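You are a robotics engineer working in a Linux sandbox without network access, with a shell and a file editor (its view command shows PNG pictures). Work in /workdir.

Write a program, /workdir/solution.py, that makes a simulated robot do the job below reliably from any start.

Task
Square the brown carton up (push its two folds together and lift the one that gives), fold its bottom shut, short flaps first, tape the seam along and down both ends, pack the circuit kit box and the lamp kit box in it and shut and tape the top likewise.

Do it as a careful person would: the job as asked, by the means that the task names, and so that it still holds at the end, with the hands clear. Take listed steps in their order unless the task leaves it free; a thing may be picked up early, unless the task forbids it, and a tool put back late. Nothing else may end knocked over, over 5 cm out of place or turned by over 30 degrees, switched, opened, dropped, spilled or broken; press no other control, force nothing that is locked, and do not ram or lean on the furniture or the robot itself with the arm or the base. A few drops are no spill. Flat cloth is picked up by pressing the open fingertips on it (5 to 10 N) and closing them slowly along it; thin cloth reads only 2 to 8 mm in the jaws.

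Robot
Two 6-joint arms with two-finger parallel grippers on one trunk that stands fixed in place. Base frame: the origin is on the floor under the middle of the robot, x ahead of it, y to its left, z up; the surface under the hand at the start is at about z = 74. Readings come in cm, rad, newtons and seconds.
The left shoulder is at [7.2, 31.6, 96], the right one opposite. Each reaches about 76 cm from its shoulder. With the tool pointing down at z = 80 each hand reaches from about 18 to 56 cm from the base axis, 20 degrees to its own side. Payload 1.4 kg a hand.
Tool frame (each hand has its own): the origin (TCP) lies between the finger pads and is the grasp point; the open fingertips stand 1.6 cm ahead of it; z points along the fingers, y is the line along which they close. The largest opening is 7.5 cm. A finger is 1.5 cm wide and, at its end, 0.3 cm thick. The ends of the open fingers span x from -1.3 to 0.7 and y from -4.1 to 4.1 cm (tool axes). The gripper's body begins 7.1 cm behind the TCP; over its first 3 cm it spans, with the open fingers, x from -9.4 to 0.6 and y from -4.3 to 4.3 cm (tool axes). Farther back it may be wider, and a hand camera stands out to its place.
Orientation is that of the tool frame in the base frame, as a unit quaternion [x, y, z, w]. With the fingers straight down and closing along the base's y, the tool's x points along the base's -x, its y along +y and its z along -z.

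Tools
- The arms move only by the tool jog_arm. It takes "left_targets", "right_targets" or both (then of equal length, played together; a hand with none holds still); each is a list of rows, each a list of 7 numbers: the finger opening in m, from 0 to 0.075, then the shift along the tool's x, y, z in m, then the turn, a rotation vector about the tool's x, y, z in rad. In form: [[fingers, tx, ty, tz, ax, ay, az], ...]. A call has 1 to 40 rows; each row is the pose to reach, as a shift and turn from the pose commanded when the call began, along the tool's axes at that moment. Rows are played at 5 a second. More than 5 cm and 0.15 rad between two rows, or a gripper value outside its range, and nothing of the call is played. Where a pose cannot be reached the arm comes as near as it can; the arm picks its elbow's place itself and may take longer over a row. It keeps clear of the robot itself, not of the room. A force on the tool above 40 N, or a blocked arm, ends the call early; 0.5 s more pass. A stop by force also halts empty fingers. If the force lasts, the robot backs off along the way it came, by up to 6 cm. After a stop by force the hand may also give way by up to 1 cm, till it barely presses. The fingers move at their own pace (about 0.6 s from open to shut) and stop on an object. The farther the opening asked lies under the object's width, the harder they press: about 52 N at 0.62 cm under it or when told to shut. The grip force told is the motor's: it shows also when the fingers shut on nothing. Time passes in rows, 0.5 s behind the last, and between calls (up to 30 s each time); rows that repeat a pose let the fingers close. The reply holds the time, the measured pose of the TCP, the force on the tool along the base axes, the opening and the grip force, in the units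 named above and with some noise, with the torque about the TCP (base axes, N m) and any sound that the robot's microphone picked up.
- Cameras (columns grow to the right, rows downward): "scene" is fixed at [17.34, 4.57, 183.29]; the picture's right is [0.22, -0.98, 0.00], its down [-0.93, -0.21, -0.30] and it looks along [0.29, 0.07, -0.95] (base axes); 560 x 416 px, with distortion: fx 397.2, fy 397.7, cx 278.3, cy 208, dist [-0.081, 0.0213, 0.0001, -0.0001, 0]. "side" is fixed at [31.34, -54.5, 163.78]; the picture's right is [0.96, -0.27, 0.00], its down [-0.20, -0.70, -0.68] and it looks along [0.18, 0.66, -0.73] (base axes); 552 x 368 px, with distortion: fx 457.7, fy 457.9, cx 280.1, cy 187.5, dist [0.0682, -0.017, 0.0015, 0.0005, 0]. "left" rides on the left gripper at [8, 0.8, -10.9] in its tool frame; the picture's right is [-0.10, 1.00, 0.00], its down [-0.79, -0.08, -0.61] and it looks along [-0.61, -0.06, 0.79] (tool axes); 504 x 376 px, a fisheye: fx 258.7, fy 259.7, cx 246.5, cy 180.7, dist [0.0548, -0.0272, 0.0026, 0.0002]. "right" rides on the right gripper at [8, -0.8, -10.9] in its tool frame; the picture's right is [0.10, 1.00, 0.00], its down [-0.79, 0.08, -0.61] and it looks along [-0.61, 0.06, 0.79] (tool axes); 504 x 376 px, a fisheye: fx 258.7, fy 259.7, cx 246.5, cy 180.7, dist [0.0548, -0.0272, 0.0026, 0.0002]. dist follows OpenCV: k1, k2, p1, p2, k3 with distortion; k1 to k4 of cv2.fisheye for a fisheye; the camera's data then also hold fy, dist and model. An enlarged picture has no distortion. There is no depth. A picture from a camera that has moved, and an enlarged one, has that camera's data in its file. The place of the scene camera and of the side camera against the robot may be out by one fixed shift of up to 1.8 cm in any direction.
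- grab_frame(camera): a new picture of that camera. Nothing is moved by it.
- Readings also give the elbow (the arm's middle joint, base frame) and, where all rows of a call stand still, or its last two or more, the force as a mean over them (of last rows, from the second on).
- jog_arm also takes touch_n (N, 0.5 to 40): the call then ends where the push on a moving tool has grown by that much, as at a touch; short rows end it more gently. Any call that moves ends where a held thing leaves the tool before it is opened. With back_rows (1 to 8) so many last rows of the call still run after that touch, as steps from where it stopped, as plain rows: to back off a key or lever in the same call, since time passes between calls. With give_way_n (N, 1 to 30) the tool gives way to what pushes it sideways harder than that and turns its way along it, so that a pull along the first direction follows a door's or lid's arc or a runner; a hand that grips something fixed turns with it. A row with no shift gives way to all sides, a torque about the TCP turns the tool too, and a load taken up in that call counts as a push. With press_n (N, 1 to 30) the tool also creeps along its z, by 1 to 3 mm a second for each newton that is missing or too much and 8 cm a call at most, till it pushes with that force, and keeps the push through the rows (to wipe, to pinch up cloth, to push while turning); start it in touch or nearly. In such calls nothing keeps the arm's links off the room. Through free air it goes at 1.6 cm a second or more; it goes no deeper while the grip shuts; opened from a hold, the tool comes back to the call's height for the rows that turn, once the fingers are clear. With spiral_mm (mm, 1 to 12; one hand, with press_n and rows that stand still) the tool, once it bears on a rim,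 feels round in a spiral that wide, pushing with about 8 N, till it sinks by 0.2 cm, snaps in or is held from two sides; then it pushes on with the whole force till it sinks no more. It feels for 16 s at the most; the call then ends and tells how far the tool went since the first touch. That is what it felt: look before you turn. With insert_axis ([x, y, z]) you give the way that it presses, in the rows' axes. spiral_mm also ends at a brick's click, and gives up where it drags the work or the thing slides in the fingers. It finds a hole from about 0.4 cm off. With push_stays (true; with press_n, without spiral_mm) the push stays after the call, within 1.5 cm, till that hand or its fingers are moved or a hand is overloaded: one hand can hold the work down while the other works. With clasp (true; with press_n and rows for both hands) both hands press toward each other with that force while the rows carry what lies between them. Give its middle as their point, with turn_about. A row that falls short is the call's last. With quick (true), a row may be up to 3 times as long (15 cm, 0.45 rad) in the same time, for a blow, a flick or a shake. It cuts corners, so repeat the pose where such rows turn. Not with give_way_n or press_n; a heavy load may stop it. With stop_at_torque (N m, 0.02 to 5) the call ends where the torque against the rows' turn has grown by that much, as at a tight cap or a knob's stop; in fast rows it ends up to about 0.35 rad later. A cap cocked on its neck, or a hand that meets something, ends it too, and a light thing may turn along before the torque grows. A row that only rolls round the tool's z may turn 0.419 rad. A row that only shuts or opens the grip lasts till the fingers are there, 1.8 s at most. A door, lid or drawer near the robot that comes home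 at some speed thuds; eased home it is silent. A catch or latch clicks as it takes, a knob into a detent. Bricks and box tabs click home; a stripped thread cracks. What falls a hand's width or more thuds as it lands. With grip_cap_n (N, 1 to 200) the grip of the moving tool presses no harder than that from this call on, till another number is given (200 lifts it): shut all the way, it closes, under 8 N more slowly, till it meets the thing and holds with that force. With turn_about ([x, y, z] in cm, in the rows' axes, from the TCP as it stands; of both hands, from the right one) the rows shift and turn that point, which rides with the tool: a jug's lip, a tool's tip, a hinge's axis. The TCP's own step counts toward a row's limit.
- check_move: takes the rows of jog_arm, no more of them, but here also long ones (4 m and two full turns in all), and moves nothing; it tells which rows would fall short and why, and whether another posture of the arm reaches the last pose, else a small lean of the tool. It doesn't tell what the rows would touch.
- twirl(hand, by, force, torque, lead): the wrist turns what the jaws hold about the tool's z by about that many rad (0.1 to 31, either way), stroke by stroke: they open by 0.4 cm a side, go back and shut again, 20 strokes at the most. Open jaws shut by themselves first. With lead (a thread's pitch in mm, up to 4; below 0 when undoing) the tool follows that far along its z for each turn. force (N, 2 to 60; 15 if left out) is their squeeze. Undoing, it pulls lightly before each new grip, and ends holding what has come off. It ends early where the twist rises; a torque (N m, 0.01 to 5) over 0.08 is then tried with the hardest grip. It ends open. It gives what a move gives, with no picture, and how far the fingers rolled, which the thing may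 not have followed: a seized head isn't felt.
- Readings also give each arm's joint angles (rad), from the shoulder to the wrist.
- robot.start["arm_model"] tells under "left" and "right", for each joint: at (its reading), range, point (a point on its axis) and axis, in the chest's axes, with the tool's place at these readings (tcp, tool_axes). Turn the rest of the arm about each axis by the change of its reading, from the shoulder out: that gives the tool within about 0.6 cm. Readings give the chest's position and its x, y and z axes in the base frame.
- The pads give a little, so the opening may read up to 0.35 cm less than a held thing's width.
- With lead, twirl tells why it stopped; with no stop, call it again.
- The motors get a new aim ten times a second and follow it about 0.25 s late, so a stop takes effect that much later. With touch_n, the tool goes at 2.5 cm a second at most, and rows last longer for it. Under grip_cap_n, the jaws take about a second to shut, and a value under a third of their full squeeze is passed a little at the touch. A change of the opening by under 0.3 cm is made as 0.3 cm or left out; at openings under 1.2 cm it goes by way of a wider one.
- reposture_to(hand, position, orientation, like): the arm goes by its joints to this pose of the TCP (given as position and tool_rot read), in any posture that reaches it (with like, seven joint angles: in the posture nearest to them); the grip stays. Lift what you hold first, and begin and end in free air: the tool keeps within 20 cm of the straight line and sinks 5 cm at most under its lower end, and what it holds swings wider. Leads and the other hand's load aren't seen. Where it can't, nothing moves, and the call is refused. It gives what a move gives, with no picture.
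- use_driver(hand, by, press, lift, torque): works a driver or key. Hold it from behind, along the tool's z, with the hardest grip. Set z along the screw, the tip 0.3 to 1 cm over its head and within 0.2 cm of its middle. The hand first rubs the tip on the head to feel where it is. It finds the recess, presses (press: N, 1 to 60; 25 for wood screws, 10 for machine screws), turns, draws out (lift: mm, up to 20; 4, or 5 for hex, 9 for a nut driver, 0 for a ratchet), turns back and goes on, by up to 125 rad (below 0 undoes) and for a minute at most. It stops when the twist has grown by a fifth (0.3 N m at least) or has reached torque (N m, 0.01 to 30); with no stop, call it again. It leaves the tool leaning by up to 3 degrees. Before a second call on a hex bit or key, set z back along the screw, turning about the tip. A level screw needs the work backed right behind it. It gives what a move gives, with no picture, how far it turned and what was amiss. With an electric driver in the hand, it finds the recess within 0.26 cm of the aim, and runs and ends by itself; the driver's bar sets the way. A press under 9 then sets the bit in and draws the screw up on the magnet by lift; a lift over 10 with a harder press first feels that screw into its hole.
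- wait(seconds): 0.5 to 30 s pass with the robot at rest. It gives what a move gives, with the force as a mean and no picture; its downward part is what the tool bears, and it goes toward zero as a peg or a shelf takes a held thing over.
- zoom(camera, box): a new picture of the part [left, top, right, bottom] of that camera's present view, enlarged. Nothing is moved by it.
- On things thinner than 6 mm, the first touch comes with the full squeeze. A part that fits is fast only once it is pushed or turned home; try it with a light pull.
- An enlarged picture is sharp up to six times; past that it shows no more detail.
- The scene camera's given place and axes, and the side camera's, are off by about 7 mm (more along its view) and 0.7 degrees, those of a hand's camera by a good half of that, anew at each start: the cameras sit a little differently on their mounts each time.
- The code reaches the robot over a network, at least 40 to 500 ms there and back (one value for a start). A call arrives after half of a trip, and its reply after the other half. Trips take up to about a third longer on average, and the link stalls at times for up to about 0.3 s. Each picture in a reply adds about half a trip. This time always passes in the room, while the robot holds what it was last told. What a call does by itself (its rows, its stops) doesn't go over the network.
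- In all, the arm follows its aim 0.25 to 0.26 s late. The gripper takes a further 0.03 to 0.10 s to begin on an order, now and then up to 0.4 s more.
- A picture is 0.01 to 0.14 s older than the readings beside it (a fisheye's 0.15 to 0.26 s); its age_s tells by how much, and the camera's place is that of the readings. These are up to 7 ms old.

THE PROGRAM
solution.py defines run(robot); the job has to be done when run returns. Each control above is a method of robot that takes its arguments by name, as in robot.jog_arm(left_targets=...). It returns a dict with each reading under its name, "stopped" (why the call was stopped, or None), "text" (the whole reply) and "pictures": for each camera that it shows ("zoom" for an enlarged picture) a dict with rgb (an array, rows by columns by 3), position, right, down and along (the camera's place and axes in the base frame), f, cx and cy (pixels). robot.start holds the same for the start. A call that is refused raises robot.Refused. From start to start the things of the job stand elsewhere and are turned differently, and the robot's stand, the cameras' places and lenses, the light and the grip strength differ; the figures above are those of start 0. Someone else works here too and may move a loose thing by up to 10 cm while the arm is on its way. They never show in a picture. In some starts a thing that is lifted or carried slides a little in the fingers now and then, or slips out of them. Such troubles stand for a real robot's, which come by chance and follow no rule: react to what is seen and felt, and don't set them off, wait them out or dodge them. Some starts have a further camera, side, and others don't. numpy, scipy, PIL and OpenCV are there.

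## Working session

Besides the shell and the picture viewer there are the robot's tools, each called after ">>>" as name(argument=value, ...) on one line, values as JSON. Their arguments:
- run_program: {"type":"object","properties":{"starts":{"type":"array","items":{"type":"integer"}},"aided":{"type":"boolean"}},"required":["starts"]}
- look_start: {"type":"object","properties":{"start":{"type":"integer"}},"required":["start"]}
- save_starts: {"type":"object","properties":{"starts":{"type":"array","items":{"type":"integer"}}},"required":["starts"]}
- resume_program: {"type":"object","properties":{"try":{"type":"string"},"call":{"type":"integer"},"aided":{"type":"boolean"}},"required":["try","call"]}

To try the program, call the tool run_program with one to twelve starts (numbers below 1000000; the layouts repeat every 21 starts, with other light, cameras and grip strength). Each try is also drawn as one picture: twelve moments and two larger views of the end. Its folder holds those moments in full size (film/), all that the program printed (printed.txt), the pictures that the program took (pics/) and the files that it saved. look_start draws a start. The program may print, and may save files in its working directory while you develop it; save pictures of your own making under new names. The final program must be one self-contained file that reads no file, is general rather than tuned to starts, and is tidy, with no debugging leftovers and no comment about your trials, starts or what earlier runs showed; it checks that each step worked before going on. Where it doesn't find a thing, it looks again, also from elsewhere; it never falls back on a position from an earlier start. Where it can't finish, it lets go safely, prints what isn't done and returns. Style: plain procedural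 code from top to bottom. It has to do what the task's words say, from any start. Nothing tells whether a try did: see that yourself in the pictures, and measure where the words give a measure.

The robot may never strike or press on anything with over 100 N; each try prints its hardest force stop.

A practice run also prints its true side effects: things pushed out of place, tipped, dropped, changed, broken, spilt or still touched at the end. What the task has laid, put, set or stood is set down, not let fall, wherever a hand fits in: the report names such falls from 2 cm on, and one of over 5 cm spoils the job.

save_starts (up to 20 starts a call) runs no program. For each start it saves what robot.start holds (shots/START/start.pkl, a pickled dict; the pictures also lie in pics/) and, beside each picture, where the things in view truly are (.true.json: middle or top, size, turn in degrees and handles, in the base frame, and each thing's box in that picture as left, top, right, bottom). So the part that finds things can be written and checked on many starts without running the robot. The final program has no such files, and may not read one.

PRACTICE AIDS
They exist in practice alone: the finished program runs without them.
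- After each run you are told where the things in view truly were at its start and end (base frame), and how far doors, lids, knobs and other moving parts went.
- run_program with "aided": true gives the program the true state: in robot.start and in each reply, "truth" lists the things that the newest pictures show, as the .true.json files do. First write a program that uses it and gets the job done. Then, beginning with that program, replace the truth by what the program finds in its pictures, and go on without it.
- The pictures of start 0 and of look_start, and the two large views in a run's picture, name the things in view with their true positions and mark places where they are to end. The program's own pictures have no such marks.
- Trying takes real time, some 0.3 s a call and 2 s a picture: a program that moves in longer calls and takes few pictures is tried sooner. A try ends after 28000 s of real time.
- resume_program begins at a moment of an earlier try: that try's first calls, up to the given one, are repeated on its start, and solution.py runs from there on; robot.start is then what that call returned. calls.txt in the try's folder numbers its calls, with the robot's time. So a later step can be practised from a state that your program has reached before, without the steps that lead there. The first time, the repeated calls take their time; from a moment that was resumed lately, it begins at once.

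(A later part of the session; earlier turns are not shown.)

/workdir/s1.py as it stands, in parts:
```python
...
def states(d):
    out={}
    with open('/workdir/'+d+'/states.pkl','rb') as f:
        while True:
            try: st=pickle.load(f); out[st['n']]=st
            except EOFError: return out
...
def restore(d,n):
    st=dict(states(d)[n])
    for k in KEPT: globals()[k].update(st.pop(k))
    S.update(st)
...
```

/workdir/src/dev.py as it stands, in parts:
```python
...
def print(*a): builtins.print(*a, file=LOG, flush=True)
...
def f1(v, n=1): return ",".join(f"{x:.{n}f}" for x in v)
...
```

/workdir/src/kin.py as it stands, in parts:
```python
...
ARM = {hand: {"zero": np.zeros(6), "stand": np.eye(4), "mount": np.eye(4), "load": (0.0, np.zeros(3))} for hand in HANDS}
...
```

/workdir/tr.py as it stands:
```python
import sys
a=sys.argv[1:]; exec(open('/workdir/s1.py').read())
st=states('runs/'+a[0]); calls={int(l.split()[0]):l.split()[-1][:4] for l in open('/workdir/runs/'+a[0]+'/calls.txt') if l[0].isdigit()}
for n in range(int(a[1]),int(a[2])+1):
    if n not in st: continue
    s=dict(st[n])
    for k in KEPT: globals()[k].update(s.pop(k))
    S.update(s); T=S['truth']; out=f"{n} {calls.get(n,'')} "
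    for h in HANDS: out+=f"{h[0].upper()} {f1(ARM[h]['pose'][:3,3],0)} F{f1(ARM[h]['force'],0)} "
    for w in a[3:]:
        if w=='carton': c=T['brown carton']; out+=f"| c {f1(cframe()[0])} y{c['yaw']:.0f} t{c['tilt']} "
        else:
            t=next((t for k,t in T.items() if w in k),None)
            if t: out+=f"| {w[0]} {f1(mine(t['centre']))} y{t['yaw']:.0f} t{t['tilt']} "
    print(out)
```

```bash
cd /workdir && grep -E "^[0-9]+ (62|78|88|left|112|135) |^tube|STOP|square at" -A1 runs/097_start18/log.txt | grep -v -E "^--|resync" | cut -c1-110 | head -50; for s in 14 16 17; do grep -E "^[0-9]+ (88|left|112|135) |^tube" runs/097_start$s/log.txt | cut -c1-100; done
```

```text
square at 43.5,10.2,-124.5 -> 42.0,0.0,-121.0 margin 8
drag ((-8, -9, 0), (8, 9, 0)) margin 12
[70] STOP stopped in row 15 (right hand): the arm was blocked (hand on something outside); the commanded pose 
square at 40.1,-1.9,-120.8 -> 42.0,0.0,-121.0 margin 8
drag ((-14, -3, 0), (14, 3, 0)) margin 12
[105] STOP stopped in row 15 (right hand): the arm was blocked (hand on something outside); the commanded pose
square at 40.7,-2.3,-118.2 -> 42.0,0.0,-121.0 margin 8
drag ((-14, -3, 0), (14, 3, 0)) margin 12
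142 62 L -18.45,-1.75,0.18 R 12.07,-1.74,12.94 F -7,-3,0 17,-3,15
[142]  c 43.1,2.5,80.8 y-122 t0 wall 58 58 b(lrfb) 0 0 0 0 t(lrfb) 0 0 0 0
143 78 L -18.58,-1.81,0.15 R 3.76,-1.62,15.19 F -9,3,-1 3,-1,9
[143]  c 45.5,6.2,81.9 y-122 t0 wall 93 93 b(lrfb) 0 0 0 0 t(lrfb) 0 0 0 0
144 88 L -17.79,-2.41,0.29 R 1.34,-2.03,14.45 F -1,-3,-1 4,1,13
[144]  c 45.6,7.2,81.8 y-120 t1 wall 108 108 b(lrfb) 0 0 0 0 t(lrfb) 0 0 0 0
145 left L -44.20,-14.43,17.39 R 0.98,-2.48,14.30 F -10,3,0 -2,0,10
[145]  c 45.6,7.2,81.5 y-120 t0 wall 109 109 b(lrfb) 0 0 0 0 t(lrfb) 0 0 0 0
146 112 L -44.19,-14.42,17.43 R -3.30,-2.74,12.58 F -0,-0,-2 9,-0,-0
[146]  c 46.6,8.9,80.4 y-120 t0 wall 126 126 b(lrfb) 0 0 0 0 t(lrfb) 0 0 0 0
147 135 L -44.18,-14.43,17.50 R -8.24,-2.27,10.57 F -1,0,-1 8,-1,20
[147]  c 49.1,12.0,79.7 y-121 t0 wall 135 135 b(lrfb) 0 0 0 0 t(lrfb) 0 0 0 0
tube 46.1,7.5,-121.8,89.4 0.11,0.15,0.58,0.77 0.98
==== [151] stand it bottom up
135 88 L -17.98,-3.25,-0.14 R 1.64,-1.61,14.37 F -2,-10,3 -1,-1,19
136 left L -50.47,-2.64,17.77 R 1.32,-1.63,14.34 F -1,2,-2 -2,-0,18
137 112 L -50.41,-2.85,17.59 R -3.68,-2.26,12.68 F -3,5,-0 2,-5,3
138 135 L -50.40,-2.84,17.64 R -6.17,-2.86,10.02 F -2,4,-0 7,-4,27
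tube 52.6,-12.9,-95.0,89.8 0.10,0.13,0.62,0.81 0.81
88 88 L -18.25,-2.32,0.04 R 1.05,-1.70,14.47 F -5,5,-0 -1,-3,17
89 left L -50.07,-6.41,17.65 R 0.92,-1.69,14.45 F -5,6,-1 -2,-2,16
90 112 L -50.02,-6.54,17.55 R -3.94,-2.57,12.66 F -1,1,-2 2,-1,5
91 135 L -50.04,-6.52,17.61 R -6.42,-2.67,10.01 F -1,1,-1 8,-5,28
tube 50.1,-12.3,-108.8,90.4 0.12,0.15,0.65,0.77 0.94
78 88 L -18.61,-1.75,0.21 R 1.00,-1.85,14.55 F -6,-2,1 -1,-2,14
79 left L -47.71,-7.87,17.75 R 0.99,-1.86,14.54 F 1,-0,-3 -2,-0,14
80 112 L -47.65,-7.99,17.83 R -3.92,-2.88,12.81 F -0,-1,-2 5,-4,2
81 135 L -47.66,-8.01,17.92 R -6.53,-2.81,10.48 F -5,4,1 9,-5,27
tube 51.2,-1.8,-106.6,87.5 0.11,0.12,0.50,0.65 1.0
```

```bash
cd /workdir && cat > /tmp/a.py <<'E'
exec(open('/workdir/s1.py').read())
st=states('runs/097_start14'); p=None
for n,s in st.items():
    g=s['PLACE'].get('tape gun')
    if g is not None and (p is None or np.abs(g-p).max()>0.25): print(n,f1(g), s.get('home') is not None and f1(s['home'])); p=g
for n in (463,464,465,549,550):
    restore('runs/097_start14',n); print(n,f1(np.degrees(ARM['right']['q']),0),f1(ARM['right']['pose'][:3,3]),f1(ARM['right']['aim'][:3,3]))
E
python3 /tmp/a.py; sed -n '/^\[54[0-9]\]/,$p' runs/097_start14/log.txt | cut -c1-170 | head -20;  python3 tr.py 097_start14 543 553 gun | cut -c1-120
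```

```text
39 47.6,-58.8,-24.3 False
203 47.6,-58.6,-23.9 False
278 47.4,-58.8,-23.9 47.6,-58.6,-23.9
467 47.2,-58.2,-23.6 47.6,-58.6,-23.9
473 47.4,-58.9,-24.0 47.6,-58.6,-23.9
476 47.6,-58.4,-23.2 47.6,-58.6,-23.9
482 47.5,-58.8,-23.9 47.6,-58.6,-23.9
485 47.5,-58.4,-23.6 47.6,-58.6,-23.9
463 -14,4,112,32,24,-8 43.1,-33.4,95.3 42.8,-33.3,95.2
464 -40,-10,158,-14,11,-12 30.0,-47.2,84.6 30.0,-47.2,84.6
465 -40,-10,158,-14,11,-12 29.9,-47.3,84.6 30.0,-47.2,84.6
549 -39,-7,156,-10,9,-13 29.5,-46.9,83.4 29.5,-46.9,83.4
550 -39,-7,156,-10,9,-13 29.5,-46.9,83.4 29.5,-46.9,83.4
[540] tilt roller true 12.4,-0.6,-4.6 l45 read 11.8,-0.4,-5.0 l45 F9,-3,-8 dc0.1,0.6 z79.2 y5 
[541] heard snap
[541] tilt roller true 12.7,-0.6,-4.5 l39 read 11.8,-0.2,-4.9 l40 F10,-1,-5 dc-0.1,0.8 z79.2 y5 snap
  handle -0.1,0.0,0.0,0.0,0.3,-0.6 0.02
!! [545] right margin 12.4 clear -0.6 [-39.   9. 162. -38.  11. -14.]
[546] STOP stopped in row 21 (right hand): the force on the tool passed its limit at 101 N (the readings are from after the stop) (hand on the robot's body); the
resync right 0.0,0.0,0.0
!! [547] right margin 11.8 clear -1.6 [-39.  20. 163. -50.  11. -14.]
[548] SHORT right -1.5,0.3,6.7 an: row 1 (row 1: the arm would meet the robot's body; short by 0.4 cm and 0.017 rad)
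!! [548] right margin 18.2 clear -1.7 [-39.  -7. 156. -10.   9. -13.]
!! [549] right margin 18.2 clear -1.7 [-39.  -7. 156. -10.   9. -13.]
[550] ** tape gun moved -1.6,-2.8,-6.1 tilt 0
!! [550] right margin 20.1 clear -1.7 [-39. -11. 154.  -5.   9. -13.]
resync left -1.9,-0.9,-2.9
resync right 0.2,0.1,-0.1
flaps 45.8,-17.4,-174.5,90.0,90.0 0.07,0.09,0.56,10.00,10.00 0.96
[555]  c 45.7,-17.8,79.2 y6 t90 wall - 90 b(lrfb) 90 - - 90 t(lrfb) 90 - 90 90
  tape r 0.22,0.23,0.23,0.23,0.22,0.23,0.22,0.23,0.22,0.23,0.23 b 0.58,0.56,0.56,0.58,0.59,0.59,0.59,0.61,0.60,0.61,0.60
  tape r 0.21,0.23,0.21,0.22,0.22 b 0.65,0.64,0.63,0.60,0.60
543 jog_ L 49,-13,84 F-2,5,20 R 22,-19,105 F-2,0,-7 | g 26.4,-19.7,103.2 y4 t88 
544 jog_ L 49,-13,84 F-1,6,21 R 25,-27,105 F0,3,-7 | g 29.2,-29.4,103.1 y-21 t89 
545 jog_ L 47,0,95 F6,-1,-0 R 25,-27,106 F1,-0,-6 | g 29.3,-29.4,103.2 y-21 t89 
546 jog_ L 47,0,95 F1,-0,0 R 29,-47,83 F8,-5,6 | g 35.1,-48.3,83.0 y-26 t7 
547 repo L 47,0,95 F1,0,-1 R 29,-47,83 F3,-0,1 | g 35.1,-48.2,83.0 y-26 t7 
548 jog_ L 47,0,95 F1,-1,-0 R 29,-47,83 F3,-1,1 | g 35.1,-48.2,83.0 y-26 t7 
549 jog_ L 47,0,95 F0,-1,0 R 29,-47,83 F4,-2,1 | g 35.1,-48.2,83.0 y-26 t7 
550 jog_ L 47,0,95 F1,-1,0 R 29,-47,83 F1,-1,2 | g 33.5,-51.0,76.9 y-18 t0 
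551 jog_ L 47,0,95 F1,0,0 R 30,-47,95 F1,-0,-3 | g 33.5,-51.0,76.9 y-18 t0 
552 jog_ L 22,47,96 F4,2,-0 R 24,-48,99 F-3,4,-3 | g 33.5,-51.0,76.9 y-18 t0 
553 repo L 24,48,99 F-3,-2,-1 R 24,-48,99 F-3,4,-3 | g 33.5,-51.0,76.9 y-18 t0 
```

View /workdir/runs/097_start14/film.png

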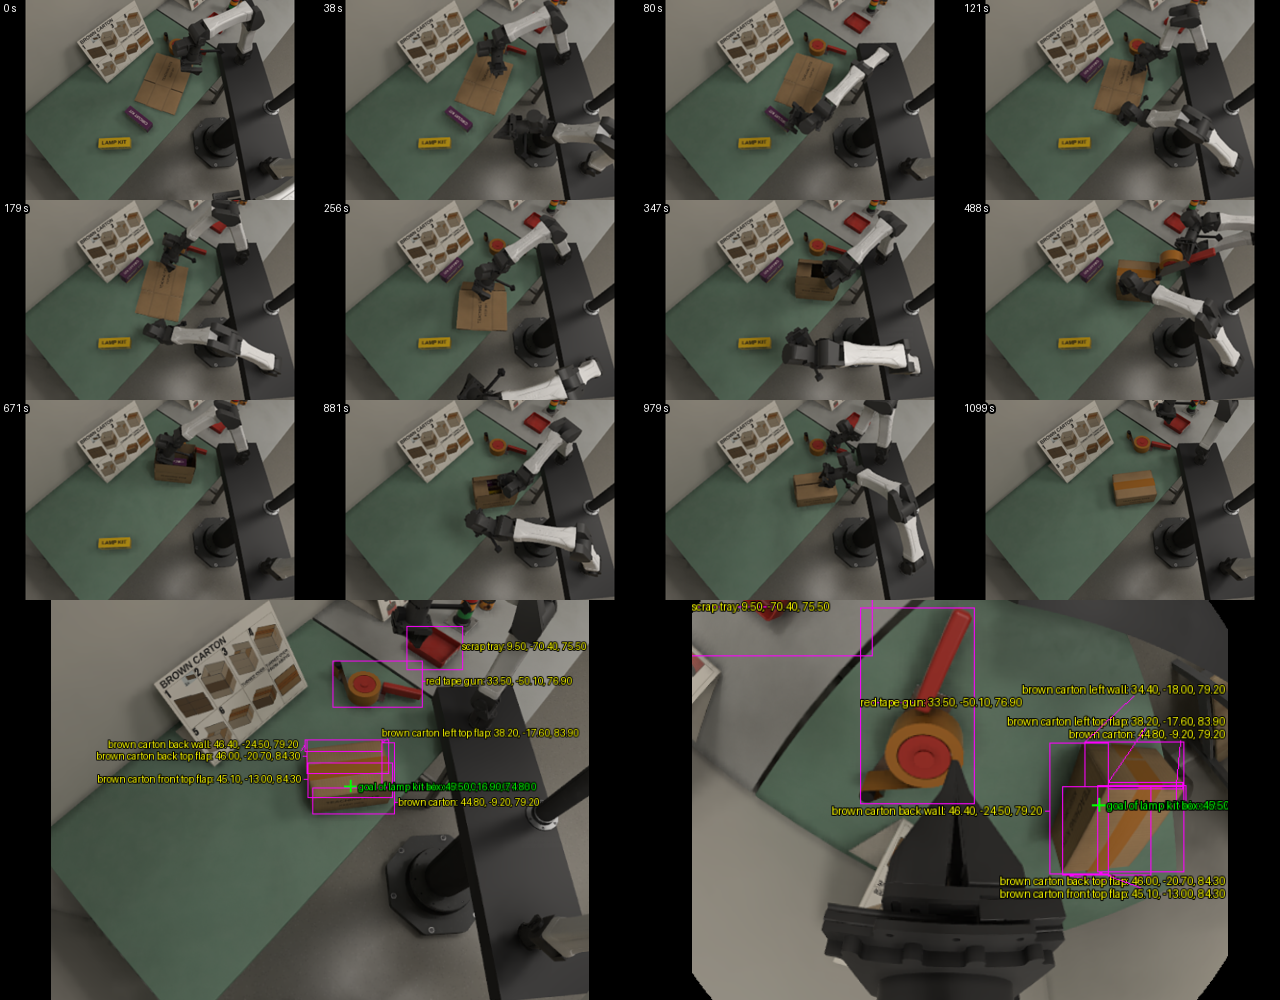

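```bash
cd /workdir && cat src/ORDER && wc -l src/*.py && cat src/kin.py src/motion.py
```

```text
kin.py motion.py sight.py dev.py kits.py square.py fold.py tape.py pack.py steps.py
  114 src/dev.py
  166 src/fold.py
  229 src/kin.py
  163 src/kits.py
  178 src/motion.py
  238 src/pack.py
  401 src/sight.py
  226 src/square.py
  124 src/steps.py
  270 src/tape.py
 2109 total
import contextlib
import itertools
import re

import cv2
import numpy as np
from scipy.optimize import minimize
from scipy.spatial.transform import Rotation


# All lengths are in cm. Poses are 4 x 4 matrices in the base frame.
HANDS = ("left", "right")
UP = np.array([0.0, 0.0, 1.0])
TABLE = 74.0
BASE = {"left": np.array([6.0, 30.0, 96.0]), "right": np.array([6.0, -30.0, 96.0])}
WRIST = np.array([-4.4, 0.0, -16.63])
TOOL0 = np.array([[0.0, 0, 1], [0, 1, 0], [-1, 0, 0]])
LOW = np.array([-2.57, -1.53, 0.33, -1.53, -1.53, -2.05])
HIGH = np.array([2.57, 2.05, 3.045, 1.53, 1.53, 2.05])
STIFF = np.array([250.0, 350.0, 350.0, 17.0, 15.0, 15.0])
FLEX = np.radians([0.0, 0.04, 0.035, 0.3, 0.2, 2.5])


# ---------------------------------------------------------------- geometry

def unit(v):
    return np.asarray(v, float) / np.linalg.norm(v)


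def cross(a, b):
    return np.array([a[1] * b[2] - a[2] * b[1], a[2] * b[0] - a[0] * b[2], a[0] * b[1] - a[1] * b[0]])


def spin(axis, rad):
    c, s = np.cos(rad), np.sin(rad)
    return np.array([[[1, 0, 0], [0, c, -s], [0, s, c]], [[c, 0, s], [0, 1, 0], [-s, 0, c]], [[c, -s, 0], [s, c, 0], [0, 0, 1]]]["xyz".index(axis)])


def rot(axis, deg):
    return spin(axis, np.radians(deg))


def frame(p, R=np.eye(3)):
    T = np.eye(4)
    T[:3, :3], T[:3, 3] = R, p
    return T


def twist(v):
    """The pose of a shift and a rotation vector."""
    return frame(v[:3], cv2.Rodrigues(np.array(v[3:6], float))[0])


def turn_of(R):
    return Rotation.from_matrix(R[:3, :3]).as_rotvec()


def at(T, p):
    return np.asarray(p, float) @ T[:3, :3].T + T[:3, 3]


def inv(T):
    return frame(-T[:3, 3] @ T[:3, :3], T[:3, :3].T)


def blend(A, B, s):
    R = A[:3, :3] @ cv2.Rodrigues(s * turn_of(inv(A) @ B))[0]
    return frame(A[:3, 3] + s * (B[:3, 3] - A[:3, 3]), R)


def apart(A, B):
    cosine = (np.trace(A[:3, :3].T @ B[:3, :3]) - 1) / 2
    return np.linalg.norm(A[:3, 3] - B[:3, 3]), np.arccos(np.clip(cosine, -1, 1))


def tool(heading, down, roll=0.0):
    """Fingers along a compass heading and pitched down; at roll 0 the jaws are level and the camera is underneath."""
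    return rot("z", heading) @ rot("y", down) @ rot("x", roll) @ TOOL0


def tip(point, R, spot=(-0.3, 0.0, 1.6)):
    """The tool pose that puts a spot of the tool (the fingertips if none is named) at a point."""
    return frame(np.asarray(point, float) - R @ spot, R)


# ---------------------------------------------------------------- arm model

def chain(hand, q):
    """Points on the six joint axes, the axes and the tool pose, for joint angles q."""
    R1 = spin("z", q[0])
    R2 = R1 @ spin("y", q[1])
    R3 = R2 @ spin("y", q[2] - np.pi / 2)
    R4 = R3 @ spin("y", q[3])
    R5 = R4 @ spin("z", q[4])
    R = R5 @ spin("x", q[5]) @ TOOL0
    shoulder = BASE[hand] + 2 * R1[:, 0]
    elbow = shoulder + 26.4 * R2[:, 2]
    cuff = elbow + R3 @ [24.5, 0, 6]
    wrist = cuff + 7.4 * R4[:, 0]
    points = np.array([BASE[hand], shoulder, elbow, cuff, wrist, wrist])
    axes = np.array([UP, R1[:, 1], R1[:, 1], R1[:, 1], R4[:, 2], R5[:, 0]])
    return points, axes, frame(wrist - R @ WRIST, R)


def joints(hand, T):
    """Joint angles for a tool pose, and the reach to spare."""
    w = at(T, WRIST) - BASE[hand]
    a1 = np.arctan2(w[1], w[0])
    M = spin("z", -a1) @ T[:3, :3] @ TOOL0.T
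    a5 = np.arcsin(np.clip(M[1, 0], -1, 1))
    pitch = np.arctan2(-M[2, 0], M[0, 0])
    a6 = np.arctan2(-M[1, 2], M[1, 1])
    r = np.hypot(w[0], w[1]) - 2.0 - 7.4 * np.cos(pitch)
    h = w[2] + 7.4 * np.sin(pitch)
    d = np.hypot(r, h)
    upper, fore = 26.4, np.hypot(24.5, 6.0)
    bend = np.arccos(np.clip((d * d - upper * upper - fore * fore) / (2 * upper * fore), -1, 1))
    a2 = np.arctan2(r, h) - np.arctan2(fore * np.sin(bend), upper + fore * np.cos(bend))
    a3 = bend + np.arctan2(6.0, 24.5)
    a4 = (pitch - (a2 + a3 - np.pi / 2) + np.pi) % (2 * np.pi) - np.pi
    return np.array([a1, a2, a3, a4, a5, a6]), upper + fore - d


def torques(points, axes, force, point):
    """Joint torques (N m) of a force (N) at a point."""
    return np.einsum("ij,ij->i", axes, np.cross(point - points, force)) / 100


def droop(hand, q):
    """How far the arm's own weight bends each joint behind its reading."""
    P, A, T = chain(hand, q)
    masses = [((P[1] + P[2]) / 2, 1.2), ((P[2] + P[3]) / 2, 1.0), ((P[3] + P[4]) / 2, 0.45), (P[4] + 3 * A[5], 0.4), (at(T, [-4, 0, -9]), 0.7)]
    return FLEX * sum(torques(P, A, -9.8 * kg * UP, p) * (np.arange(6) <= link + 1) for link, (p, kg) in enumerate(masses))


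ARM = {hand: {"zero": np.zeros(6), "stand": np.eye(4), "mount": np.eye(4), "load": (0.0, np.zeros(3))} for hand in HANDS}


def true_pose(hand, q):
    """Where the tool is when the joints read q."""
    return ARM[hand]["stand"] @ chain(hand, q + ARM[hand]["zero"] + droop(hand, q))[2]


def reading_for(hand, T):
    """What the joints read when the tool is at T, and the reach to spare."""
    q, spare = joints(hand, inv(ARM[hand]["stand"]) @ T)
    q = q - ARM[hand]["zero"]
    return q - droop(hand, q), spare


def margin(hand, T):
    """Room to the nearest joint limit in degrees; a centimetre of spare reach counts as 5."""
    q, spare = joints(hand, inv(ARM[hand]["stand"]) @ T)
    q = q - ARM[hand]["zero"]
    return min(np.degrees(min((q - LOW).min(), (HIGH - q).min())), 5 * spare)


def swing(hand, A, B, n=8):
    """Poses from A to B with the joints turning evenly."""
    a, b = reading_for(hand, A)[0], reading_for(hand, B)[0]
    return [true_pose(hand, a + s * (b - a)) for s in np.linspace(0, 1, n + 1)[1:-1]] + [B]


def aside(hand, T, deg):
    """A pose swung about the arm's first joint."""
    return frame(BASE[hand], rot("z", deg)) @ frame(-BASE[hand]) @ T


def balls(hand, T, gap):
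    """The hand, its camera and the forearm as rows of x, y, z and radius."""
    finger = [(-0.3, 1.0, 0.6), (-0.6, -0.5, 0.8), (-0.3, -2.5, 0.9), (-2.2, -2.5, 0.9), (-0.5, -5, 1.1), (-3, -5, 1.1),
              (-5, -5.5, 1.1), (-8.3, -7.3, 1.1), (-4.4, -7.3, 1.1), (-0.5, -7.3, 1.1)]
    side = 0.8 if hand == "left" else -0.8
    B = [[x, s * (gap / 2 + r - 0.4), z, r] for s in (-1, 1) for x, z, r in finger]
    B += [[x, y, -8.8, 1.5] for x in (-8, -4.4, -0.8) for y in (-2.9, 0, 2.9)]
    B += [[-4.4, 0, z, 3.2] for z in (-12, -16, -19.5)]
    B = np.array(B + [[2, side, -11.3, 0.7], [5, side, -11.3, 0.7], [8.6, side, -11.4, 1.7]])
    B[:, :3] = at(T, B[:, :3])
    P, A, _ = chain(hand, joints(hand, T)[0])
    arm = [[*(P[4] + 6 * A[4]), 3.5], [*P[3], 4.0]] + [[*(P[3] + s * (P[2] - P[3])), 3.8] for s in (0.25, 0.5, 0.75, 1)]
    return np.vstack([B, arm])


def gap_to(B, box, half):
    """Distance from each ball to a box with that pose and those half sizes."""
    q = np.abs(at(inv(box), B[:, :3])) - half
    return np.linalg.norm(np.maximum(q, 0), axis=1) + np.minimum(q.max(1), 0) - B[:, 3]


def hand_gap(left, right, left_gap=0.0, right_gap=0.0):
    A, B = balls("left", left, left_gap), balls("right", right, right_gap)
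    return (np.linalg.norm(A[:, None, :3] - B[None, :, :3], axis=2) - A[:, None, 3] - B[None, :, 3]).min()


BEAM = (frame([3, 0, 85]), np.array([13.5, 44, 4.5]))


def clear(hand, T, gap, boxes=()):
    """Room between a hand and the table, its own upper arm, the robot's beam and the given boxes."""
    B = balls(hand, T, gap)
    behind = (B[:, :3] - T[:3, 3]) @ T[:3, 2] < -4
    shoulder, elbow = chain(hand, joints(hand, T)[0])[0][1:3]
    bone, rel = unit(elbow - shoulder), B[:35, :3] - shoulder
    own = np.linalg.norm(rel - np.outer(np.clip(rel @ bone, 0, 26), bone), axis=1) - B[:35, 3] - 4
    return min([(B[behind, 2] - B[behind, 3] - TABLE).min(), own.min()] + [gap_to(B, *box).min() for box in [BEAM, *boxes]])


def ease(hand, poses, gap=0.0, boxes=(), least=-np.inf):
    """How easily a hand takes some poses, up to 12: its joints' margin, with each centimetre of room counted as 5.
    The count is given up once it falls under the least that matters."""
    worst = 12.0
    for T in poses:
        worst = min(worst, margin(hand, T)) if worst > least else worst
    for T in poses:
        worst = min(worst, 5 * clear(hand, T, gap, boxes)) if worst > least else worst
    return worst


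def choose(options, score):
    """The best of some (cost, option) pairs, by score(option, least) less the cost, and its score."""
    best = (-np.inf, None, -np.inf)
    for cost, option in sorted(options, key=lambda pair: pair[0]):
        if 12 - cost <= best[0]:
            break
        value = score(option, best[0] + cost)
        if value - cost > best[0]:
            best = (value - cost, option, value)
    return best[1:]


# ---------------------------------------------------------------- moving

STATE = {}
NO_PUSH = (np.zeros(3), np.array([0.0, 0.0, 1.6]))


class Stuck(Exception):
    """A step could not be done."""


class Dropped(Stuck):
    """A thing has left the hand that carried it."""


def note(reply):
    """Keep the readings of a reply."""
    STATE["heard"] = STATE.get("heard", "") + str(reply.get("heard") or "")
    for hand, arm in ARM.items():
        if hand + "_position" in reply:
            arm["read"] = frame(reply[hand + "_position"], Rotation.from_quat(reply[hand + "_tool_rot"]).as_matrix())
            arm["q"] = joints(hand, arm["read"])[0]
            arm["pose"] = true_pose(hand, arm["q"])
            arm["force"] = np.array(reply[hand + "_force"])
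            arm["gap"] = reply[hand + "_finger_gap"]
            arm["posture"] = list(reply[hand + "_joint angles"])
    return reply


def call(name, **arguments):
    return note(getattr(STATE["robot"], name)(**arguments))


def adopt(hand, sent):
    """Take a pose, as the controller reads it, for the commanded one."""
    ARM[hand].update(sent=sent, aim=true_pose(hand, joints(hand, sent)[0]), trim=np.zeros(6), lead=np.zeros(6), push=NO_PUSH)


def resync(hand):
    """Give the controller the last pose again as an absolute one, so that what it was told is known exactly."""
    arm = ARM[hand]
    print("resync", hand, f1(miss(hand))) #D
    try:
        call("reposture_to", hand=hand, position=arm["sent"][:3, 3].tolist(), like=arm["posture"],
             orientation=Rotation.from_matrix(arm["sent"][:3, :3]).as_quat().tolist())
        arm["lost"] = False
    except STATE["robot"].Refused as why:
        print("refused", why) #D
        adopt(hand, arm["read"])


def lead(hand, T, force, spot):
    """How far each soft joint has to be told beyond its place to bear its load and to exert a force with a spot of the tool;
    never so far that the controller takes the arm for blocked."""
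    P, A, _ = chain(hand, joints(hand, T)[0])
    weight, centre = ARM[hand]["load"]
    bend = (torques(P, A, force, at(T, spot)) + torques(P, A, weight * UP, at(T, centre))) / STIFF
    return bend / max(1, np.abs(bend).max() / 0.305)


def lag(hand):
    """How far each joint is from where the aim needs it, leaving out the direction in which the tool pushes."""
    arm = ARM[hand]
    force, spot = arm["push"]
    along = force / max(np.linalg.norm(force), 1e-9)
    short = along * (along @ (at(arm["pose"], spot) - at(arm["aim"], spot)))
    return reading_for(hand, frame(short) @ arm["aim"])[0] - arm["q"]


def move(left=None, right=None, step=3.0, turn=0.12, hold=0, fresh=False, learn=(), **options):
    """Move one hand or both through waypoints; tell why the move was stopped, if it was.

    A waypoint is a pose, (pose, opening), (pose, opening, force) or (pose, opening, force, spot of the tool that exerts
    it); an opening of None stays as it is. The hands reach their n-th waypoints together. The hands named in learn add
    their present lag to a trim of their joints, which lasts until a move is fresh.
    """
    ways = {hand: way if isinstance(way, list) else [way] for hand, way in zip(HANDS, (left, right)) if way is not None}
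    count = max(map(len, ways.values()))
    knots = {}
    for hand, way in ways.items():
        arm = ARM[hand]
        trim = np.clip(arm["trim"] + lag(hand), -0.2, 0.2) if hand in learn else arm["trim"]
        knots[hand] = [{key: arm[key] for key in ("aim", "grip", "lead", "trim")}]
        for i, point in enumerate(way + way[-1:] * (count - len(way))):
            point = point if isinstance(point, tuple) else (point,)
            pose, grip, force, spot = point + (None, *NO_PUSH)[len(point) - 1:]
            knots[hand].append({"aim": pose, "grip": knots[hand][-1]["grip"] if grip is None else grip, "push": (force, spot),
                                "lead": lead(hand, pose, force, spot), "trim": trim * (1 - fresh * (i + 1) / count)})
    path = {hand: [] for hand in knots}
    for i in range(count):
        parts = 1
        for a, b in (k[i:i + 2] for k in knots.values()):
            far, angle = apart(a["aim"], b["aim"])
            more = np.abs(a["lead"] + a["trim"] - b["lead"] - b["trim"]) @ [50, 50, 40, 25, 18, 5]
            parts = max(parts, int(np.ceil((far + more / 3) / step)), int(np.ceil((angle + more / 25) / turn)))
        for hand, k in knots.items():
            for s in np.arange(1, parts + 1) / parts:
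                row = {key: k[i][key] + s * (k[i + 1][key] - k[i][key]) for key in ("grip", "lead", "trim")}
                row.update(aim=blend(k[i]["aim"], k[i + 1]["aim"], s), push=k[i + 1]["push"])
                row["sent"] = chain(hand, np.clip(reading_for(hand, row["aim"])[0] + row["lead"] + row["trim"], LOW, HIGH))[2]
                path[hand].append(row)
    for rows in path.values():
        rows += rows[-1:] * hold
    return play(path, options)


def check_loads(stopped):
    for hand, arm in ARM.items():
        if arm.get("held") and (arm["gap"] < 1 or f"({hand} hand): the held thing left" in stopped):
            name = arm["held"]["name"]
            arm.update(held=None, load=(0.0, np.zeros(3)))
            raise Dropped(f"the {name} slipped out of the fingers")


def short_rows(path):
    """The same path, with more rows wherever a step is too long for the controller."""
    fine, last = {hand: [] for hand in path}, {hand: ARM[hand] for hand in path}
    for rows in (dict(zip(path, rows)) for rows in zip(*path.values())):
        parts = 1 + int(np.max([np.divide(apart(last[hand]["sent"], row["sent"]), (4.9, 0.148)) for hand, row in rows.items()]))
        for hand, row in rows.items():
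            fine[hand] += [{**row, "sent": blend(last[hand]["sent"], row["sent"], s / parts)} for s in range(1, parts + 1)]
        last = rows
    return fine


def play(path, options):
    """Send the rows of a path, in as many calls as it takes."""
    while any(path.values()):
        path = short_rows(path)
        done, targets = min(40, *map(len, path.values())), {}
        for hand, rows in path.items():
            steps = [(row["grip"], inv(ARM[hand]["sent"]) @ row["sent"]) for row in rows[:done]]
            targets[hand + "_targets"] = [[float(np.clip(grip, 0, 7.5)) / 100, *(D[:3, 3] / 100).tolist(), *turn_of(D).tolist()] for grip, D in steps]
        reply = call("jog_arm", **targets, **options)
        stopped = reply["stopped"] or ""
        if stopped:
            found = re.search(r"row (\d+)", stopped)
            done = min(int(found.group(1)) if found else 1, done)
        for hand, rows in path.items():
            arm = ARM[hand]
            if stopped:
                adopt(hand, arm["read"])
                arm["grip"] = rows[done - 1]["grip"]
                resync(hand)
            else:
                arm.update(rows[done - 1])
                if f"{hand} hand out of reach" in reply["text"]:
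                    print(f"[{S['n']}] SHORT", hand, f1(miss(hand)), re.search(hand + " hand out of reach.*", reply["text"]).group(0)[55:200]) #D
                    arm["lost"] = True
                    if apart(arm["sent"], arm["read"])[0] > 4:
                        adopt(hand, arm["read"])
        check_loads(stopped)
        if stopped and "held thing left" not in stopped:
            return stopped
        path = {hand: rows[done:] for hand, rows in path.items()}
    return None


def miss(hand):
    """How far the tool is from its aim."""
    return ARM[hand]["pose"][:3, 3] - ARM[hand]["aim"][:3, 3]


def settle(*hands, rounds=3, within=0.15):
    """Trim the joints until the tools are at their aims."""
    for _ in range(rounds):
        ways = {}
        for hand in hands:
            arm = ARM[hand]
            if np.dot(apart(arm["pose"], true_pose(hand, arm["q"] + lag(hand))), [1, 6]) > within:
                ways[hand] = (arm["aim"], None, *arm["push"])
        if not ways or move(**ways, step=1.0, hold=1, learn=hands):
            break


def shifted(hand, by):
    return frame(by) @ ARM[hand]["aim"]
```

```bash
cd /workdir && cat src/tape.py
```

```text
# ---------------------------------------------------------------- taping

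GUN = "tape gun"
GUN_PLANE = frame(2.9 * UP)
GUN_WEIGHT = 4.4
HANDLE = np.array([np.add(corner, 0.43 * unit(way)) for corner in itertools.product((-29.02, -19), (2.83, 4.37), (-1.27, 1.27))
                   for way in itertools.product((-1, 0, 1), repeat=3) if any(way)])


def gun_grasp(pitch):
    return frame([-19, 3.6, 0], tool(0, pitch))


def gun_at(W, s, h, lean):
    """The gun with its roller at a place by the seam and its handle leaning toward the robot."""
    return W @ frame([s, 0, h], rot("y", lean) @ [[0, -1, 0], [0, 0, 1], [-1, 0, 0]])


def rolling(W, s, h, lean, along=0.0, up=0.0):
    return gun_at(W, s, h, lean) @ STATE["grasp"], None, W[:3, :3] @ [along, 0, up], inv(STATE["grasp"])[:3, 3]


def roller(W):
    return at(inv(W) @ ARM["right"]["pose"], inv(STATE["grasp"])[:3, 3])


def on_tape(W, h, press=0.0):
    """The left fingertips beside the far half of the seam."""
    return W @ tip([-4, -2, h], tool(121, 42, -90)), 0, -press * UP


def gun_ease(W, pitch, least=-np.inf):
    """How easily the right hand, holding the gun at that pitch, takes it up and follows the seam."""
    grasp, worst = gun_grasp(pitch), 12.0
    for s, h, lean, push in ((-13.4, -4.2, 17, 0), (13.4, 1.5, 52, 0), (13, -2.5, 54, 0), (12.5, -5, 50, -10), (-12.5, -4.2, 17, 11)):
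        T = gun_at(W, s, h, lean) @ grasp
        worst = min(worst, margin("right", T))
        if worst > least:
            sent = chain("right", reading_for("right", T)[0] + lead("right", T, push * W[:3, 0], inv(grasp)[:3, 3]))[2]
            worst = min(worst, margin("right", sent) + 3, 5 * clear("right", sent, 2.2, [(BEAM[0], BEAM[1] + 2)]) + 1)
        if worst <= least:
            return worst
    return min(worst, ease("right", [placed(*PLACE[GUN], z) @ grasp for z in (2.9, 10)], 5, [], least) + 2)


def taping_place():
    """Where the carton is best shut and taped: the seam has to lie at the right reach and slant for the right arm."""
    others = obstacles("carton")

    def score(option, least):
        W = deck(option[:3])
        worst = min(3 * room(rim(W @ frame([-2, 0, 0]), 9.2, 5)), standing_room(option[:3], others) + 2)
        if worst > least:
            worst = min(worst, gun_ease(W, option[3], least))
        if worst > least:
            worst = min(worst, 2 + ease("left", [on_wall(W, 0)[0], poke(W, -25)[0], poke(W, 88)[0], across(W, 7, 7)[0], across(W, 0, 5)[0], on_tape(W, 4)[0]], 3, others, least - 2))
        if worst > least:
            worst = min(worst, ease("right", [in_corner(W, 6, 0, 54, 0, 0.3)[0], astride(W, 0)[0], astride(W, 90)[0]], 3, others, least))
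        return worst

    options = []
    for reach, bearing, slant, pitch in itertools.product(range(38, 47), range(4, 54, 4), range(-32, -7, 4), range(36, 73, 6)):
        x, y, _ = BASE["right"] + rot("z", bearing)[:, 0] * reach
        options.append((abs(bearing - 30) / 16 + abs(reach - 41) / 4 + abs(slant + 20) / 16 + abs(pitch - 56) / 30, (x, y, bearing + slant - 180, pitch)))
    option, worst = choose(options, score)
    print("tape at", f1(option), "margin", round(worst, 1)) #D
    return np.array(option[:3]), worst


def gun_pitch():
    """The best pitch at which to hold the gun, and its ease."""
    return choose([(abs(pitch - 56) / 20, pitch) for pitch in range(33, 76, 3)], lambda pitch, least: gun_ease(deck(), pitch, least))


def hold_shut():
    """Bring the left fingertips down on both long flaps and press them flat."""
    W = deck()
    travel(left=across(W, 8, 7.5)[:2])
    move(left=across(W, 6, 7.5), hold=1, learn=["left"])
    move(left=[across(W, 3.8, 7.5), across(W, 2.2, 5.6, 8), across(W, 0.2, 4.8, 14)], step=0.8, hold=2)
    settle("left", rounds=1)
    show("held", "l") #D


def fit_handle(points, axes):
    """The shift and turn about the grasp point, along some of their six axes, that lay the handle's points on the red
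    that the right hand's camera sees; none if nothing does."""
    if DRY: return np.zeros(6) #D
    picture, grasp = look("right"), STATE["grasp"]
    picture["eye"] = grasp @ picture["seat"] @ MOUNT["right"]
    red = likeness(picture, "red")[30:350:2, 300:900:2] > 0
    steps = np.diag([0.2, 0.2, 0.2, 0.02, 0.02, 0.02])[axes]

    def misfit(v):
        seen = project(picture, at(twist(v @ steps), points - grasp[:3, 3]) + grasp[:3, 3])
        mask = cv2.fillConvexPoly(np.zeros(red.shape, np.uint8), cv2.convexHull((8 * (seen - [300, 30])).astype(np.int32)), 1, shift=4)
        return np.sum(mask != red) / max(red.sum(), 500) + 0.0004 * v[1:] @ v[1:]

    first = min(np.outer(np.arange(-12, 20), np.eye(len(axes))[0]), key=misfit)
    best = minimize(misfit, first, method="Nelder-Mead", options={"initial_simplex": first + np.eye(len(axes) + 1, len(axes)), "xatol": 0.05})
    print("  handle", f1(best.x @ steps * [1, 1, 1, 57.3, 57.3, 57.3]), round(best.fun, 2)) #D
    return best.x @ steps * (best.fun < 0.2)


def follow_gun():
    """Allow for the gun's having turned or slid between the pads; tell by how many degrees it has just turned."""
    slip, pivot = fit_handle(STATE["handle"], [4, 0, 5]) * [1, 0, 0, 0, 1, 0], frame(STATE["grasp"][:3, 3])
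    STATE["grasp"] = pivot @ inv(twist(slip)) @ inv(pivot) @ STATE["grasp"]
    ARM["right"]["held"]["grasp"] = GUN_PLANE @ STATE["grasp"]
    return np.degrees(abs(slip[4]))


def take_gun():
    """Take the gun up and bring it beside the carton's far end; if it turns in the fingers on the way, take it anew."""
    for _ in range(6):
        find(GUN, ["right"])
        pitch, worst = gun_pitch()
        print("gun pitch", pitch, "margin", round(worst, 1)) #D
        expect(worst > -8, "the tape gun lies out of reach")
        STATE["grasp"] = gun_grasp(pitch)
        if take("right", GUN, GUN_PLANE @ STATE["grasp"], 5, 2.2, 200):
            if not STATE.pop("dropped", False):
                STATE["home"] = PLACE[GUN]
            STATE["handle"] = HANDLE + fit_handle(HANDLE, [2, 0, 1])[:3]
            ARM["right"]["load"] = (GUN_WEIGHT, at(inv(STATE["grasp"]), [-11.5, 4.5, 0]))
            move(right=raised("right", ARM["right"]["aim"], 12), step=1.5, hold=1, fresh=True)
            move(right=swing("right", ARM["right"]["aim"], aside("right", rolling(deck(), -14.5, 3, 30)[0], -18)), hold=1)
            if follow_gun() < 5:
                return
            put_back("right", STATE["home"])
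    raise Stuck("the tape gun could not be taken up")


def roll_to(*way, learn=("right",)):
    return move(right=rolling(deck(), *way), step=0.5, turn=0.05, hold=1, learn=learn)


def track():
    """Follow the carton, which may slide a little under the hands, and the gun, which may slide in the fingers."""
    place = locate([look_at("carton")], SHAPES["carton"], PLACE["carton"])
    print("  track", None if place is None else f1(place - PLACE["carton"])) #D
    if place is not None:
        PLACE["carton"] = place
    if (ARM["right"].get("held") or {}).get("name") == GUN:
        follow_gun()


def reach_past(*way):
    """Draw the roller on, against the pull of the tape, until it has come as far along the seam as it should."""
    for _ in range(4):
        roll_to(*way)
        track()
        if roller(deck())[0] > way[0] - 0.5:
            break


def stick(s, h, lean, up):
    """Press the roller on a wall, harder and harder, until the tape is heard to take; gives the push that did it."""
    heard = len(STATE["heard"])
    for push in -np.sign(s) * np.array([4, 7, 9, 11, 13]):
        roll_to(s, h, lean, push, up)
        glook(f"press {push}") #D
        if "rip" in STATE["heard"][heard:]:
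            break
    return np.sign(push) * np.clip(abs(push) + 2, 10, 13)


def land():
    """Take the roller over the far edge and set it on the flaps, so far in that it cannot catch on that edge."""
    for s in (-9.7, -9.1, -8.5):
        reach_past(s, 2.6, 27)
        glook("over") #D
        roll_to(s + 0.3, 1.2, 28, 0, -10, learn=())
        glook("land") #D
        if roller(deck())[0] > -10.3:
            roll_to(-8, 1.2, 28, 0, -10)
            glook("press", "side") #D
            if roller(deck())[0] > -9.9:
                return
        roll_to(-12, 3, 27, learn=())
    raise Stuck("the roller did not come over the edge")


def tape():
    """Lay one strip up the far wall, along the seam and down the near wall, and cut it; tell whether the tape was heard
    to run on the far wall, which no camera sees."""
    W = deck()
    R = W[:3, :3]
    move(right=swing("right", ARM["right"]["aim"], rolling(W, -14.5, 3, 30)[0], 3) + [rolling(W, -14.5, -2, 22)], hold=1)
    follow_gun()
    move(left=(ARM["left"]["aim"], None, -33 * UP), right=rolling(W, -13.6, -4, 17), step=0.5, hold=1, learn=["right"])
    settle("right", rounds=2, within=0.3)
    glook("ready"); show("", "l") #D
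    heard = len(STATE["heard"])
    push = stick(-12.4, -4, 17, 0)
    for h, lean in ((-2.8, 18), (-1.6, 20), (-0.4, 23)):
        roll_to(-12.4, h, lean, push, 2, learn=())
        glook("up") #D
    track()
    roll_to(-12.4, 3, 25, learn=())
    glook("high") #D
    on_far_wall = STATE["heard"][heard:].count("rip") >= 2
    land()
    move(left=[shifted("left", R @ [2, -2, 3]), shifted("left", R @ [3, -14, 8])], fresh=True)
    move(left=swing("left", ARM["left"]["aim"], frame(R @ [3, -16, 8]) @ on_tape(deck(), 0)[0], 3))
    for s, lean in ((-3, 36), (2, 42), (7, 45)):
        track()
        roll_to(s, 1.2, lean, 0, -10)
        glook("top") #D
    track()
    move(left=[on_tape(deck(), 4), on_tape(deck(), 1)], hold=1)
    move(left=on_tape(deck(), 0, 24), step=0.6, hold=1, learn=["left"])
    track()
    glook("held"); show("", "l") #D
    roll_to(10.3, 1.2, 48, 0, -8)
    glook("edge") #D
    reach_past(13.2, 1.2, 52)
    glook("corner") #D
    roll_to(13, -1, 54)
    roll_to(12.9, -2.5, 54)
    glook("corner") #D
    push = stick(12.4, -2.5, 54, -1)
    for h, lean in ((-3.8, 53), (-5, 50)):
        roll_to(12.4, h, lean, push, -2)
        glook("down") #D
    heard = len(STATE["heard"])
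    for lean in (45, 40, 35, 30):
        roll_to(12.4, -5, lean, -8)
        glook("tilt") #D
        if "snap" in STATE["heard"][heard:]:
            break
    follow_gun()
    W = deck()
    above = rolling(W, 12, 5, 46)[0]
    move(right=[rolling(W, 14, -4, 42), rolling(W, 13.5, 2, 46), above], step=1, fresh=True)
    move(right=swing("right", above, aside("right", above, -25), 3))
    move(left=[shifted("left", 4 * UP), shifted("left", R @ [0, -14, 8])], fresh=True)
    return on_far_wall or DRY


def tape_seen(picture, line):
    """For each point of a line in the seam's plane, whether it is more orange there than the card to either side."""
    if DRY: return [1] #D

    def colours(offsets):
        points = at(deck(), [[(s, y, h) for y in offsets] for s, h in line])
        return cv2.remap(picture["chroma"], project(picture, points).astype(np.float32), None, cv2.INTER_LINEAR)

    card = np.median(colours(np.r_[-6:-4.4:0.25, 4.5:6.1:0.25]), axis=1)
    more = np.array([np.mean(colours(side * np.linspace(0.4, 1, 7)), axis=1) - card for side in (-1, 1)])
    print("  tape r", f1(more[..., 0].min(0), 2), "b", f1((-more[..., 1]).min(0), 2)) #D
    return ((more[..., 0] > 0.045) | (more[..., 1] < -0.18)).all(0)


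def well_taped():
    """Look at the seam, and with the left hand at the near wall; tell whether the tape runs all along and down them."""
    park(*HANDS)
    see_flaps(90, (90, 90), (46, 46))
    if np.mean(tape_seen(look_at("carton"), [(s, 0) for s in np.linspace(-10, 10, 11)])) < 0.8:
        return False
    set_carton(STATE["top"], 90, 90, 90)
    for view in (frame([16, -7, 3], tool(140, 40, -60)), frame([18, -4, 5], tool(150, 48, -50))):
        travel(left=(raised("left", deck() @ view, 1), 0))
        seen = np.mean(tape_seen(look("left"), [(11.2, h) for h in (-1, -1.6, -2.2, -2.8, -3.4)])) > 0.7
        if seen:
            break
    park("left")
    return seen
```

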